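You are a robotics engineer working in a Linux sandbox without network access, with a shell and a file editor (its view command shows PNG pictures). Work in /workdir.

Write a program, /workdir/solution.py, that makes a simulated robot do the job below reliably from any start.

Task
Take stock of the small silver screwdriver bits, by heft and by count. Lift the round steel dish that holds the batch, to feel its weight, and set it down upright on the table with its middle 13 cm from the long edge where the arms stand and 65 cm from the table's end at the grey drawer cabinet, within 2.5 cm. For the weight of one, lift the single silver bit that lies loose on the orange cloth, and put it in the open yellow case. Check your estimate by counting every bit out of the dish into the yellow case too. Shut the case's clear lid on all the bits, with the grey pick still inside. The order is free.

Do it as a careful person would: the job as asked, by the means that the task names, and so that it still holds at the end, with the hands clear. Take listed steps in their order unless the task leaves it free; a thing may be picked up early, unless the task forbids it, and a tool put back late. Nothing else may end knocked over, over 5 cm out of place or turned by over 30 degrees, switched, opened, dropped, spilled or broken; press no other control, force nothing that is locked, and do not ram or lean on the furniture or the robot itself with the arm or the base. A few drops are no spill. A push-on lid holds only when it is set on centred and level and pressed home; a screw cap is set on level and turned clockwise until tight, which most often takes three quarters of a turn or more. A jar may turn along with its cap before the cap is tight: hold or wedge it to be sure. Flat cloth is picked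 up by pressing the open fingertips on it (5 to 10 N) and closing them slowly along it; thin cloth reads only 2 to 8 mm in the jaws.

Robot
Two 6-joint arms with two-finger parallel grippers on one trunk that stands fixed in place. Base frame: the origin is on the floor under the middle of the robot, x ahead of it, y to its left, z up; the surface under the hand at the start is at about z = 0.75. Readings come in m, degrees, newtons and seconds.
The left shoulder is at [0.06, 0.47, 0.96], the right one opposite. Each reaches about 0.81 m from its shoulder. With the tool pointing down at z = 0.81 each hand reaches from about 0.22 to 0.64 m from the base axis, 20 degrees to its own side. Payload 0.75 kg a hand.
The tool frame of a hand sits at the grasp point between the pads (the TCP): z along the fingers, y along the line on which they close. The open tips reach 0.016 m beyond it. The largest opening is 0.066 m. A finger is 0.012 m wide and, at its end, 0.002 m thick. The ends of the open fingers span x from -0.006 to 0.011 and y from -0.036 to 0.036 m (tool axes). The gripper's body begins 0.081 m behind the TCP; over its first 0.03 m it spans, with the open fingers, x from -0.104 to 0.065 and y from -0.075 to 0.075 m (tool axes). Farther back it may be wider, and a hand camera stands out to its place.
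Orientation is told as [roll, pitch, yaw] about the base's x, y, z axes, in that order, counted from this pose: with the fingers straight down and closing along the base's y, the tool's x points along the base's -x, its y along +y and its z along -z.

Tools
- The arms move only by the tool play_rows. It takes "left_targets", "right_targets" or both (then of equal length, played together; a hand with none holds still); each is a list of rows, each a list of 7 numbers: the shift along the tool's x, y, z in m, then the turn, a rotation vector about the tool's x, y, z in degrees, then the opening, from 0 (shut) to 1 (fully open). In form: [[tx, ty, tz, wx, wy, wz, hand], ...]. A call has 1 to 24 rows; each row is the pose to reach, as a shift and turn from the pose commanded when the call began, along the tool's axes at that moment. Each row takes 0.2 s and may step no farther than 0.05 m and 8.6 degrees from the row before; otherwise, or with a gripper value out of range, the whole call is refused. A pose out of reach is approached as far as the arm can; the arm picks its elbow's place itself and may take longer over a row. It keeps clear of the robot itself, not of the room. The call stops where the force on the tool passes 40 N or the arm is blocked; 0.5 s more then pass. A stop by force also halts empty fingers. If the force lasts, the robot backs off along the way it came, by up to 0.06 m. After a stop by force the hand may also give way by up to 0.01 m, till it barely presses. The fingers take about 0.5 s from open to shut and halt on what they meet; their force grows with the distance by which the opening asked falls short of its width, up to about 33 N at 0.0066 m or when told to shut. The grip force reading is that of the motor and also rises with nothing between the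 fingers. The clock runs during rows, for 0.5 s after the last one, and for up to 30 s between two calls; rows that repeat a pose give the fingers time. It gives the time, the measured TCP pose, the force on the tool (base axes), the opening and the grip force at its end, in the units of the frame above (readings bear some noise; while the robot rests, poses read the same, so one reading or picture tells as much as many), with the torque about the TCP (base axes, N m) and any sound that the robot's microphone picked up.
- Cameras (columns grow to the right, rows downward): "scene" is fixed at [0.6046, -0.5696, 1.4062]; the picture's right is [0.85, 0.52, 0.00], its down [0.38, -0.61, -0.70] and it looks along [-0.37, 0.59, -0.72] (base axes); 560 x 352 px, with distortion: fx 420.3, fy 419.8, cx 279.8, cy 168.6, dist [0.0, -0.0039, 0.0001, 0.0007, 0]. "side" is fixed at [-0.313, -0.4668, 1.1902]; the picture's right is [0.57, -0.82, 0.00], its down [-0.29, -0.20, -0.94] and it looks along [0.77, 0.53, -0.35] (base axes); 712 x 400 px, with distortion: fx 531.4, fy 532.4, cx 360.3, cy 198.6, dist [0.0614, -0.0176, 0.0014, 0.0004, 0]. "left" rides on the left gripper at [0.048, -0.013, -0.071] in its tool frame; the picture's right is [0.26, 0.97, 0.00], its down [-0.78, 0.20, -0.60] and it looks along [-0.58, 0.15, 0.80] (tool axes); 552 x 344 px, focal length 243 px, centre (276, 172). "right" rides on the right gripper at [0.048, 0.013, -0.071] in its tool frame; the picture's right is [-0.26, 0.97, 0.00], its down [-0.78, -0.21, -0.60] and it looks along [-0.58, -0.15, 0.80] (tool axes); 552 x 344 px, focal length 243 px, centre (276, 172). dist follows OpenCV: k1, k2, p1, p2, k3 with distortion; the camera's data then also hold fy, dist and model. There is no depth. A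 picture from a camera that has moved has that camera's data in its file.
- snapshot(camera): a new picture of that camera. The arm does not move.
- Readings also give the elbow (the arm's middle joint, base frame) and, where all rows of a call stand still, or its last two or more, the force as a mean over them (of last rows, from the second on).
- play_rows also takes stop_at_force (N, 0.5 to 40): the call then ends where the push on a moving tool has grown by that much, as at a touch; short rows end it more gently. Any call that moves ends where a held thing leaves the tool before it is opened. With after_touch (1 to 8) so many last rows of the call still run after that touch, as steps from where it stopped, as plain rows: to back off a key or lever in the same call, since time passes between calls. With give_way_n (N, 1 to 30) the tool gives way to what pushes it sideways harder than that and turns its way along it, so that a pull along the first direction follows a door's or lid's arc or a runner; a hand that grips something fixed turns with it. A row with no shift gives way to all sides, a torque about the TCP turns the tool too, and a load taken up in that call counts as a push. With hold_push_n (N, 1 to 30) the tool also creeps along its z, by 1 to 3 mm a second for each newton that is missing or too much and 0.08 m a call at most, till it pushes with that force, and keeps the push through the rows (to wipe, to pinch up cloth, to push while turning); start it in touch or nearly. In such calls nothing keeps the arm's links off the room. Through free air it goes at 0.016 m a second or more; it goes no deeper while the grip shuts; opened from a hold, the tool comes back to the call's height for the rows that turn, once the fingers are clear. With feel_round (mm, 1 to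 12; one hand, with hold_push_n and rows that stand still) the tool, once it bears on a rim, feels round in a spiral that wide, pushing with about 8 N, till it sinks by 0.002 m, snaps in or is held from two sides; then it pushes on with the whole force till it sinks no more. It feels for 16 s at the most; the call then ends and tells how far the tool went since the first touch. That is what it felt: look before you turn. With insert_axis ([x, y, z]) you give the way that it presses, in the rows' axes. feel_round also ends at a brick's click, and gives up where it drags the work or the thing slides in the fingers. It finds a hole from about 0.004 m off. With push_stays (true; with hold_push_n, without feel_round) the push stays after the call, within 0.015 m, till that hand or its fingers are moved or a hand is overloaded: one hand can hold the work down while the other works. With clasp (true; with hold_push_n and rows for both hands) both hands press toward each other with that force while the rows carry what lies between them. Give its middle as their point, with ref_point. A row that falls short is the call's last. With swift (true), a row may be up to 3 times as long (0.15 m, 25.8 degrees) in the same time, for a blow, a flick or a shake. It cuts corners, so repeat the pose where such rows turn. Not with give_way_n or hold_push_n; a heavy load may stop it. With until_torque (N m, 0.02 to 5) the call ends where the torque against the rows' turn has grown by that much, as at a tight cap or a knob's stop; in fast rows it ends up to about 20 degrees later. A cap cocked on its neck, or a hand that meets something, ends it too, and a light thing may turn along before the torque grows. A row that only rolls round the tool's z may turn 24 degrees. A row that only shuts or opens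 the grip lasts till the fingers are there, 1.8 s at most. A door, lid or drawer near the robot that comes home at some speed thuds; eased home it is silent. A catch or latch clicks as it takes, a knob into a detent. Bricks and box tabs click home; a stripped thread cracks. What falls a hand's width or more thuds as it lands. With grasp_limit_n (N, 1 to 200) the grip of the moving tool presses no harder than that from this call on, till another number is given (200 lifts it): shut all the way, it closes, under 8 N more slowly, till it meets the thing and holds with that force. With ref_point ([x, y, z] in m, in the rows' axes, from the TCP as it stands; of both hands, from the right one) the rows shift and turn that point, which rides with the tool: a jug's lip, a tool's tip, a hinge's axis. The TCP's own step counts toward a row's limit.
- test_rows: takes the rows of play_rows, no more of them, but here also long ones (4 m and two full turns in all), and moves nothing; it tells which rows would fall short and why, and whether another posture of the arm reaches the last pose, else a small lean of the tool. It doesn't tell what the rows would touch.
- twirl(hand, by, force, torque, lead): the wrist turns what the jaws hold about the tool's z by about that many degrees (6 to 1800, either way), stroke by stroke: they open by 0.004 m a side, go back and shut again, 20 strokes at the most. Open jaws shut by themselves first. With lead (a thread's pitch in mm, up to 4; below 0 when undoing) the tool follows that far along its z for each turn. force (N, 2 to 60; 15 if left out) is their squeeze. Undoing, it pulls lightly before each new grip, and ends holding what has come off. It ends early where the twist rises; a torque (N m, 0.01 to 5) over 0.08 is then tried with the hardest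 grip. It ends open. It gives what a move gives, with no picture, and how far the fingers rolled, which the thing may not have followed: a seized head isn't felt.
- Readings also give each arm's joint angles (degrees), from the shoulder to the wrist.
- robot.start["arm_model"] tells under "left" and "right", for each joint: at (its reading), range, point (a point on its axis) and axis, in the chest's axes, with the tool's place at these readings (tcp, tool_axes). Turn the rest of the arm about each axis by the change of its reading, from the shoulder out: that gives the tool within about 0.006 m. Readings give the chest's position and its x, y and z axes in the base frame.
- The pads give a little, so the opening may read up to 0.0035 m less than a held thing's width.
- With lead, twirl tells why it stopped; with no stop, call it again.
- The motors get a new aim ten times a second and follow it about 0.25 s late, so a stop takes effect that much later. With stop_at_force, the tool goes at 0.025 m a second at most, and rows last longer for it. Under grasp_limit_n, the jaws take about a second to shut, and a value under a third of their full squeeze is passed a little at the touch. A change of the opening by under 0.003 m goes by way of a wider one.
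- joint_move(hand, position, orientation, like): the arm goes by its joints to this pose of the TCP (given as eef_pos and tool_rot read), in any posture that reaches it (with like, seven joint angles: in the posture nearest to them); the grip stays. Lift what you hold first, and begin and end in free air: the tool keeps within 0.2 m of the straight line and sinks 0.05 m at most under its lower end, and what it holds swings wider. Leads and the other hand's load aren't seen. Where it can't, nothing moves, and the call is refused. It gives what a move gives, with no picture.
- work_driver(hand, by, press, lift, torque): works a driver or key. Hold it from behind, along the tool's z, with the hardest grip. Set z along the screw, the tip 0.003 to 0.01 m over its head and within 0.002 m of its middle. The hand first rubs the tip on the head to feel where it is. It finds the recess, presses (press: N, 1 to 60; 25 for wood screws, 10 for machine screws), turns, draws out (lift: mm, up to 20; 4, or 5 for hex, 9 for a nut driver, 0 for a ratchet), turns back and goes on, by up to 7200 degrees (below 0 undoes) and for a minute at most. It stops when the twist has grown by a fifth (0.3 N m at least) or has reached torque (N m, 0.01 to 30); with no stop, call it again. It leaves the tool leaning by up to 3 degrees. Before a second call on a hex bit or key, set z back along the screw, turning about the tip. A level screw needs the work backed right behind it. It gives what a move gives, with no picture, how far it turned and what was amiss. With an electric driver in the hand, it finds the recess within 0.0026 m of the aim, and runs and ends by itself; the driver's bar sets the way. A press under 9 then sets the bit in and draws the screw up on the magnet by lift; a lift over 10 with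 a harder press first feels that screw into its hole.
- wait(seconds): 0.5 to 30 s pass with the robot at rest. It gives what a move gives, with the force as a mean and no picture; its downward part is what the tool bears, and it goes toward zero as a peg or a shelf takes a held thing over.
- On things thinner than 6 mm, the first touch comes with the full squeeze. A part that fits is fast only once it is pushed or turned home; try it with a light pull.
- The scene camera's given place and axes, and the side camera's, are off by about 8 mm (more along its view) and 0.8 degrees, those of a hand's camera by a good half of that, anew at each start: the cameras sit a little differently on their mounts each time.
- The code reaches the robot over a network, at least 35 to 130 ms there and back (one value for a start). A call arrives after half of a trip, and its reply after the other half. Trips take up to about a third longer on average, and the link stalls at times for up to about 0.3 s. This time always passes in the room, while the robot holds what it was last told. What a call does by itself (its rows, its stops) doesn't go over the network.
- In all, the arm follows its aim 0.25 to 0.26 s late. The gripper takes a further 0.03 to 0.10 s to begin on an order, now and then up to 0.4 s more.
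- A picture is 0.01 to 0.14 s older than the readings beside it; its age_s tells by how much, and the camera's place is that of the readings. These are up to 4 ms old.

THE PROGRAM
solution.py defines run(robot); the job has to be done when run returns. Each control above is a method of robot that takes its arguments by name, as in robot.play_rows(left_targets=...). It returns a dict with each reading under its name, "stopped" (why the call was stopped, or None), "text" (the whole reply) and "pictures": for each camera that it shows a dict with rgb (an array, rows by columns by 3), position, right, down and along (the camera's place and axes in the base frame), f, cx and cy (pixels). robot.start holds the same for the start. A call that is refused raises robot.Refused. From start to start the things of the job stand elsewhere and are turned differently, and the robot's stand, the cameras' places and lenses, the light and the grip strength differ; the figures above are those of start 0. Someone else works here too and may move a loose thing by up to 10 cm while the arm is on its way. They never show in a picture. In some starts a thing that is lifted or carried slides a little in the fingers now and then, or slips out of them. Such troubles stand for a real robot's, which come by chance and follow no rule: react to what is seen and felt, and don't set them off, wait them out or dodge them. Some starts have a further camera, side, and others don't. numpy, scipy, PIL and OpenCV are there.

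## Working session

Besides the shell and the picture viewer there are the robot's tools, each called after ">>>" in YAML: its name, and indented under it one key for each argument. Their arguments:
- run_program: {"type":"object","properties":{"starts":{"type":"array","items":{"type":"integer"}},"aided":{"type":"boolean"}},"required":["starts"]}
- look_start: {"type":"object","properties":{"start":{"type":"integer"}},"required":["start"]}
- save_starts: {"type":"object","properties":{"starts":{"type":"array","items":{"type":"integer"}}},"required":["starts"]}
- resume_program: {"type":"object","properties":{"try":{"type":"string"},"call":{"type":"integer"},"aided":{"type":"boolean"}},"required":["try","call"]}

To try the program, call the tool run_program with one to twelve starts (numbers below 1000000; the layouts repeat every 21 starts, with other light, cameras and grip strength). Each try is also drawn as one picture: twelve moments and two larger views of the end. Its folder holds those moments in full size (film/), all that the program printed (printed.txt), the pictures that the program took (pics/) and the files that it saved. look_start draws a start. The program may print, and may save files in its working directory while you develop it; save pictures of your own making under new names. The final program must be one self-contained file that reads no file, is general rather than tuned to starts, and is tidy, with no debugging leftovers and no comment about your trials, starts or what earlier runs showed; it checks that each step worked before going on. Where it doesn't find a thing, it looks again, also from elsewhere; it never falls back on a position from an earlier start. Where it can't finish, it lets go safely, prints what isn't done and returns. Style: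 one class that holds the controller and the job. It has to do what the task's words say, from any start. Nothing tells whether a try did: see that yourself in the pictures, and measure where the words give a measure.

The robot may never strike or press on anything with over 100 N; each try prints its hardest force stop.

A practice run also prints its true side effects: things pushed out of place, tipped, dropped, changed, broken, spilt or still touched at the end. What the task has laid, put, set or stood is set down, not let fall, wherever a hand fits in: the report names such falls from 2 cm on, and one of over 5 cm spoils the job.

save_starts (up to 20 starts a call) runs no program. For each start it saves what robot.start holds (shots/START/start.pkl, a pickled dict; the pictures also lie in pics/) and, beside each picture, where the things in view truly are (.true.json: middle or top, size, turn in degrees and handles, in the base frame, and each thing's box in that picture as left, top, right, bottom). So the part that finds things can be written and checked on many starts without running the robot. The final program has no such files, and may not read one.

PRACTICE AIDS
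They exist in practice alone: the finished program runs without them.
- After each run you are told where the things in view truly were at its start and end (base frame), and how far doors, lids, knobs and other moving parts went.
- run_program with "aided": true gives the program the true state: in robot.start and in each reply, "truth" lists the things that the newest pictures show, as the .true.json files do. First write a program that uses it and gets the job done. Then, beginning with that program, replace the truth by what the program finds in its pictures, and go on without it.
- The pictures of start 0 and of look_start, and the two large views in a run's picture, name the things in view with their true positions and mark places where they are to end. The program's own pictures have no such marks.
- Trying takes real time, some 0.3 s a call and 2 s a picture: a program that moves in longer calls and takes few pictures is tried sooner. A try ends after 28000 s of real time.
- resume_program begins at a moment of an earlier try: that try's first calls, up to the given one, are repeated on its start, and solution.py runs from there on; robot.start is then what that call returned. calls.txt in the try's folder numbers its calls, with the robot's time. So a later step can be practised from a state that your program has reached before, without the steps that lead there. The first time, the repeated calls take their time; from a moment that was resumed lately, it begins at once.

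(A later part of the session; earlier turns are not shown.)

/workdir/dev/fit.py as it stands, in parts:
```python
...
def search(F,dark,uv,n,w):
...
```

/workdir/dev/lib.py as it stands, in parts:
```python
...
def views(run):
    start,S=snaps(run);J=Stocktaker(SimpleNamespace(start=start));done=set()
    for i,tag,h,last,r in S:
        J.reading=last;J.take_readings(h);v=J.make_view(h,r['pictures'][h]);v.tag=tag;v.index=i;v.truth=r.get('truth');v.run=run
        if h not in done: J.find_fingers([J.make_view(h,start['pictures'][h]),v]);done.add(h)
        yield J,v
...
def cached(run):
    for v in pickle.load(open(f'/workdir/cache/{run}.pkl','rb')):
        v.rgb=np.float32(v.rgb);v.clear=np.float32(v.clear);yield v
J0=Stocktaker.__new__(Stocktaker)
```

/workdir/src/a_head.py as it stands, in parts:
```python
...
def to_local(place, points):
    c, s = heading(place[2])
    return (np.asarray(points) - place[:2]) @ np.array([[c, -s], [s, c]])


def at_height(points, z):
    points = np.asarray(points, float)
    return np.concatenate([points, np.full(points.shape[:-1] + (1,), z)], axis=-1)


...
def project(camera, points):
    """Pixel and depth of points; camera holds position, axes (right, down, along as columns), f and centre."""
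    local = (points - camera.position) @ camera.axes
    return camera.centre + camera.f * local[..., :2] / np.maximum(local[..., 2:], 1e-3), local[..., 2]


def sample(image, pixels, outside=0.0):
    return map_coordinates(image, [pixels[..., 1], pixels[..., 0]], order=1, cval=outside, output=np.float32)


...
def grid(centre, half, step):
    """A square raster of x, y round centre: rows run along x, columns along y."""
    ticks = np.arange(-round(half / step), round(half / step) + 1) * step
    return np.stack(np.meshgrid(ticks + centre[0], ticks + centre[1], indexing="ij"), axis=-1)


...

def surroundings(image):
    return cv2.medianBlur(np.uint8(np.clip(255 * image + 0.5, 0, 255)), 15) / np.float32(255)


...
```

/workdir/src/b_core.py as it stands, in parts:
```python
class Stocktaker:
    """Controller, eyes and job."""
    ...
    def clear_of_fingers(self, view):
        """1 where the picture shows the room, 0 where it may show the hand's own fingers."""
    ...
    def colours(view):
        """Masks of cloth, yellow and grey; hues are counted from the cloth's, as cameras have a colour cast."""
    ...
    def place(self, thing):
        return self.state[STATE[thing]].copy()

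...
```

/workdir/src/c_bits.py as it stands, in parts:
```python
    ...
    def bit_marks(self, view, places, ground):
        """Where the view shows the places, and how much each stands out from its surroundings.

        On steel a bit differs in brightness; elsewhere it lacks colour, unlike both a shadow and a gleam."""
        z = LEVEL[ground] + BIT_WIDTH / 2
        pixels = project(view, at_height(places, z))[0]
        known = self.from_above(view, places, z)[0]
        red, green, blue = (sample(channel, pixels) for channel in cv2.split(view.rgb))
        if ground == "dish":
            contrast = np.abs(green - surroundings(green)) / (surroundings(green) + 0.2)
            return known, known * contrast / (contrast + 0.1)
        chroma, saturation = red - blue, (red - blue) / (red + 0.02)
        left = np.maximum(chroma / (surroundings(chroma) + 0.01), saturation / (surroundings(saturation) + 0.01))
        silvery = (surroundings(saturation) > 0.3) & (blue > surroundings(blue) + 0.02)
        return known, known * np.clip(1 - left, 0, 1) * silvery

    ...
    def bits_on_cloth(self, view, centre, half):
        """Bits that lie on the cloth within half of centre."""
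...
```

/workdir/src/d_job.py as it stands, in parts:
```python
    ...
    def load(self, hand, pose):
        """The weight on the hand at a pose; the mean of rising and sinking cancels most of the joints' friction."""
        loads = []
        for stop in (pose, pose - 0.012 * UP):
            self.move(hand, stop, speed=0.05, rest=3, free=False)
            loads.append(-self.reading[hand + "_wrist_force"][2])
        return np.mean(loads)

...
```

>>> resume_program:
  try: "008_start0"
  call: 70
  aided: true

```text
start 0: the program ran to its end; ended at 138 s after 9 calls; force stops 0; side effects: none; picture: runs/009_start0/film.png
truly, at the start (base frame, m): steel parts dish middle [0.38, -0.25, 0.771], turned -90.0 degrees; orange work table top [0.69, 0.372, 0.75], turned -90.0 degrees; driver bit middle [0.316, -0.03, 0.752], turned -90.0 degrees; yellow bit case middle [0.399, -0.06, 0.756], turned -90.0 degrees; driver bit middle [0.396, -0.235, 0.766], turned -90.0 degrees; driver bit middle [0.366, -0.265, 0.766], turned -90.0 degrees; bit case lid middle [0.465, -0.06, 0.786], turned to 125.3 degrees (shut 0.0, open 180.0); plastic opening pick middle [0.393, -0.019, 0.755], turned -90.0 degrees; blue parts tray middle [0.62, -0.27, 0.759], turned -87.0 degrees
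truly, at the end (base frame, m): steel parts dish middle [0.38, -0.252, 0.771], turned -98.0 degrees; orange work table top [0.69, 0.372, 0.75], turned -90.0 degrees; driver bit middle [0.316, -0.03, 0.752], turned -90.0 degrees; yellow bit case middle [0.386, -0.064, 0.756], turned -89.0 degrees; driver bit middle [0.412, -0.248, 0.766], turned -111.0 degrees; driver bit middle [0.369, -0.267, 0.766], turned -104.0 degrees; bit case lid middle [0.457, -0.063, 0.779], turned to 138.9 degrees (shut 0.0, open 180.0); blue parts tray middle [0.62, -0.27, 0.759], turned -87.0 degrees; plastic opening pick middle [0.38, -0.022, 0.755], turned -89.0 degrees; spare hard drive middle [0.78, -0.27, 0.753], turned -82.0 degrees; spare memory module middle [0.78, -0.39, 0.752], turned -102.0 degrees; hair dryer cord middle [0.626, 0.108, 0.756]
truly, parts that move: bit case lid turns from 0 (shut) to 180 (open) degrees: 125.3 at the start, 125.3 to 138.9 on the way, 138.9 at the end; socket box switch turns from -12 (shut) to 12 (open) degrees: 12 at the start, 12 to 12 on the way, 12 at the end
[([0.379, -0.252, 0.771], -98.0), ([0.412, -0.248, 0.766], -110.0), ([0.368, -0.267, 0.766], -104.0)]
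0.0178 [0.4135, -0.2399, 0.7801] [2.9, 3.9, 18.0]
[([0.38, -0.252, 0.771], -98.0), ([0.412, -0.247, 0.766], -110.0), ([0.368, -0.267, 0.766], -104.0)]
0.003 [0.4139, -0.2397, 0.7802] [-2.2, -0.3, 15.9]
[([0.38, -0.252, 0.771], -98.0), ([0.413, -0.248, 0.767], -111.0), ([0.369, -0.267, 0.766], -104.0)]
0.0125 [0.4144, -0.2396, 0.7805] [1.9, 2.3, 15.0]
[([0.38, -0.252, 0.771], -98.0), ([0.412, -0.248, 0.766], -111.0), ([0.369, -0.267, 0.766], -104.0)]
0.0119 [0.4122, -0.2417, 0.8155] [-0.2, -0.9, -8.9]
[([0.38, -0.252, 0.771], -98.0), ([0.412, -0.248, 0.766], -111.0), ([0.369, -0.267, 0.766], -104.0)]
```

```bash
cd /workdir && cat >> dev/lib.py <<'E'
def loaded(run,pat=''):
    import re
    L=pickle.load(open(f'/workdir/runs/{run}/log.pkl','rb'));J=Stocktaker(SimpleNamespace(start=L[0][2]))
    for d in pickle.load(open(f'/workdir/runs/{run}/views.pkl','rb')):
        if L[d['index']][0]!='snapshot' or not re.search(pat,d['tag']+f"#{d['index']}#"): continue
        v=SimpleNamespace(**d);r=L[v.index][2];v.run=run;v.truth=r.get('truth')
        J.arms[v.hand].mount,J.arms[v.hand].mount_error=v.mount,v.mount_error
        v.rgb=cv2.GaussianBlur(r['pictures'][v.hand]['rgb'].astype(np.float32)/255,(0,0),0.6)
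        v.clear=J.clear_of_fingers(v);v.masks=J.colours(v)
        for t,p in v.all.items(): J.state[STATE[t]]=p
        yield J,v
E
cat > dev/cord.py <<'E'
exec(open('dev/lib.py').read())
T=[];F=[]
def feats(J,v,b):
    pl=grid(b,0.02,0.001);px=project(v,at_height(pl,0.752))[0];r,g,bl=(sample(c,px) for c in cv2.split(v.rgb))
    m=(np.abs(to_local(b,pl))<[0.011,0.0012]).all(-1);o=np.abs(to_local(b,pl))[...,1]>0.005
    return [b[3],np.median(bl[m])/np.median(r[o]),np.median(g[m])/np.median(g[o]),np.median(bl[m]),np.linalg.norm(v.position-[*b[:2],.752])]
def do(J,v):
    c=J.place('case');B=[np.array(t['centre'][:2]) for t in v.truth if t['name']=='driver bit' and t['centre'][2]<0.754]
    for b in J.bits_on_cloth(v,np.array([0.39,v.position[1]]),0.2):
        (T if any(np.linalg.norm(b[:2]-x)<0.02 for x in B) else F).append(feats(J,v,b)+list(b[:2]-c[:2]))
for run in ('008_start0','008_start1'):
    for J,v in loaded(run):
        if v.index<60 and 'case' in J.__dict__.get('x',['case']) and v.index>14: do(J,v)
for f in sorted(glob.glob('cache/*.pkl')):
    for k,v in enumerate(cached(f[6:-4])):
        if 'case' in v.found and k%2==0:
            J0.state=np.zeros(33)
            for t,p in v.all.items(): J0.state[STATE[t]]=p
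            J0.state[24:27]=0.18,-0.6,0
            do(J0,v)
T=np.array(T);F=np.array(F)
for n,A in(('true',T),('false',F)):
    print(n,len(A))
    for k,nm in enumerate(('score','b/R','g/G','blue','dist')):print('  ',nm,np.percentile(A[:,k],[0,5,25,50,75,95,100])*100)
if len(F):print(F[np.argsort(-F[:,1])[:12]]*100)
E
python3 dev/cord.py
```

```text
true 32
   score [  20.8   21.3   36.0   41.1   47.7   55.1   59.7]
   b/R [  20.5   25.4   39.0   47.9   62.0   86.4   88.1]
   g/G [  86.9   96.1  126.8  155.0  174.0  187.7  204.9]
   blue [  14.6   18.1   27.5   39.2   55.3   84.3   86.5]
   dist [  13.0   17.2   18.6   21.1   30.3   32.7   40.9]
false 80
   score [  15.1   15.2   16.7   19.7   28.5   43.4   48.3]
   b/R [  12.6   17.1   24.1   29.8   54.6   63.7   67.0]
   g/G [  37.9   47.5   57.8   78.1  146.0  178.9  207.5]
   blue [  10.4   12.2   21.1   29.1   52.6   62.9   66.5]
   dist [  12.1   13.9   16.9   22.9   29.9   39.9   41.9]
[[  15.5   67.0  139.9   66.5   24.2    8.3    3.1]
 [  16.0   65.9  141.4   65.3   23.2   10.6   -0.3]
 [  21.2   65.0  156.1   64.4   16.2   17.4    0.7]
 [  15.4   64.3  144.2   64.2   29.7  -12.5    0.6]
 [  18.4   63.6  197.5   59.3   15.8   11.6    0.7]
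 [  15.1   63.2  124.3   62.9   30.2   -4.3   23.6]
 [  18.2   62.1  188.3   61.9   31.7   -8.2   17.1]
 [  19.0   61.9  146.1   61.8   24.3   16.5    6.6]
 [  19.1   61.8  144.9   61.8   24.3   16.4    6.8]
 [  18.4   61.8  140.5   61.5   41.9   16.4    3.2]
 [  15.5   61.7  130.1   61.6   22.9    7.1  -12.1]
 [  16.3   61.7  161.4   58.3   20.7   -6.7    5.1]]
```

```bash
cd /workdir && sed -i 's/(blue > surroundings(blue) + 0.02)/(green > 0.85 * surroundings(green))/' src/c_bits.py && sed -i 's/F\[np.argsort(-F\[:,1\])\[:12\]\]/F[np.argsort(-F[:,0])[:10]]/' dev/cord.py && python3 dev/cord.py
```

```text
true 32
   score [  19.5   20.4   35.2   40.0   45.8   54.2   58.0]
   b/R [  20.5   25.4   39.0   47.9   62.0   86.4   88.1]
   g/G [  86.9   96.1  126.8  155.0  174.0  191.9  204.9]
   blue [  14.6   18.1   27.5   39.2   55.3   84.3   86.5]
   dist [  13.0   17.2   18.6   21.1   30.3   32.7   40.9]
false 97
   score [  15.0   15.3   16.5   19.0   23.8   34.8   44.5]
   b/R [  12.3   13.2   20.6   27.2   49.1   62.2   65.8]
   g/G [  37.3   39.9   53.5   65.2  136.6  178.1  207.5]
   blue [  10.4   10.8   17.7   25.6   43.1   61.8   65.3]
   dist [  12.1   14.0   18.1   25.3   29.1   39.9   41.9]
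[[  44.5   18.9   51.1   17.9   12.1   14.5    2.5]
 [  38.2   28.6   73.8   26.5   19.3   19.0   -4.3]
 [  38.2   25.6   66.2   20.9   33.4   19.5   -5.0]
 [  36.4   30.4   74.0   26.9   27.3   17.8   -3.7]
 [  35.5   16.2   47.6   11.4   12.2   14.6    2.2]
 [  34.6   23.6   77.9   12.5   14.2   13.9    5.9]
 [  34.3   38.1  147.6   24.2   18.0   -8.6    2.4]
 [  32.1   23.6   64.7   20.7   28.3   19.7   -4.6]
 [  31.9   35.7   85.4   29.4   31.3   13.7    4.1]
 [  31.4   27.5   67.6   26.8   17.7   18.2   -3.8]]
```

```bash
cd /workdir && sed -i 's/(green > 0.85 \* surroundings(green))/(green > 0.9 * surroundings(green, 41))/' src/c_bits.py && python3 - <<'E'
a=open('/workdir/src/a_head.py').read()
a=a.replace('''def surroundings(image):
    return cv2.medianBlur(np.uint8(np.clip(255 * image + 0.5, 0, 255)), 15)''','''def surroundings(image, size=15):
    return cv2.medianBlur(np.uint8(np.clip(255 * image + 0.5, 0, 255)), size)''')
open('/workdir/src/a_head.py','w').write(a)
E
python3 dev/cord.py
```

```text
true 32
   score [  19.1   19.4   33.1   38.1   44.8   54.2   58.1]
   b/R [  20.6   25.8   39.0   47.9   62.0   86.4   88.1]
   g/G [  86.7   97.2  128.1  155.0  174.0  191.9  204.9]
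   blue [  14.6   18.2   27.5   39.2   55.3   84.3   86.5]
   dist [  13.0   17.2   18.6   21.1   30.3   32.7   40.9]
false 32
   score [  15.0   15.2   15.5   17.1   20.6   26.4   33.5]
   b/R [  28.0   33.8   49.2   55.8   61.7   64.6   65.8]
   g/G [  89.3   92.8  135.1  148.8  174.6  192.5  207.5]
   blue [  14.9   21.1   46.3   53.8   59.8   64.1   65.3]
   dist [  14.0   14.8   21.2   24.8   31.5   36.1   41.9]
[[  33.5   38.1  147.6   24.2   18.0   -8.6    2.4]
 [  28.7   33.6  109.9   17.4   14.3   13.9    5.6]
 [  24.5   59.2  207.5   58.9   31.6  -12.5   16.8]
 [  23.8   54.6  174.6   50.4   21.3  -10.3  -33.1]
 [  22.6   54.6  160.6   54.3   31.4   -5.3   18.9]
 [  22.0   28.0   92.5   14.9   14.0   14.1    4.1]
 [  21.8   34.0   93.0   30.9   39.8   13.1    6.7]
 [  21.2   64.3  155.2   63.8   16.3   17.5    0.7]
 [  20.4   39.3   89.3   31.1   31.0   13.8    3.5]
 [  19.9   56.2  177.3   55.7   29.8  -15.5    1.7]]
```

```bash
cd /workdir && python3 - <<'E'
s=open('src/c_bits.py').read()
s=s.replace('''        silvery = (surroundings(saturation) > 0.3) & (green > 0.9 * surroundings(green, 41))
        return known, known * np.clip(1 - left, 0, 1) * silvery
''','''        marks = known * np.clip(1 - left, 0, 1) * (surroundings(saturation) > 0.3)
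        if ground == "cloth":
            dark = green < 0.9 * surroundings(green, 41)
            marks *= ~dark & (cv2.blur(marks * dark, (41, 41)) < 0.05)
        return known, marks
''').replace('''it lacks colour, unlike both a shadow and a gleam."""''','''it lacks colour, unlike both a shadow and a gleam.
        A cord on the cloth lacks colour too, but is dark and runs on."""''')
open('src/c_bits.py','w').write(s)
E
python3 dev/cord.py
```

```text
true 32
   score [  19.1   19.4   33.1   38.1   44.8   54.2   58.1]
   b/R [  20.6   25.8   39.0   47.9   62.0   86.4   88.1]
   g/G [  86.7   97.2  128.1  155.0  174.0  191.9  204.9]
   blue [  14.6   18.2   27.5   39.2   55.3   84.3   86.5]
   dist [  13.0   17.2   18.6   21.1   30.3   32.7   40.9]
false 29
   score [  15.0   15.2   15.5   17.0   21.2   24.2   33.5]
   b/R [  34.0   38.2   50.4   56.2   61.7   64.6   65.8]
   g/G [  87.8  105.6  138.2  150.0  174.8  193.9  207.5]
   blue [  24.2   30.7   47.5   54.3   59.3   63.6   65.3]
   dist [  15.8   17.1   22.2   26.3   31.6   37.1   41.9]
[[  33.5   38.1  147.6   24.2   18.0   -8.6    2.4]
 [  24.5   59.2  207.5   58.9   31.6  -12.5   16.8]
 [  23.8   54.6  174.6   50.4   21.3  -10.3  -33.1]
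 [  23.7   38.4   87.8   30.6   31.1   13.8    3.6]
 [  22.6   54.6  160.6   54.3   31.4   -5.3   18.9]
 [  22.2   65.3  160.0   64.7   16.4   17.9    0.6]
 [  21.8   34.0   93.0   30.9   39.8   13.1    6.7]
 [  21.2   61.8  144.5   61.8   24.4   16.5    6.7]
 [  20.5   61.7  146.5   61.6   24.3   16.5    6.5]
 [  19.9   56.2  177.3   55.7   29.8  -15.5    1.7]]
```

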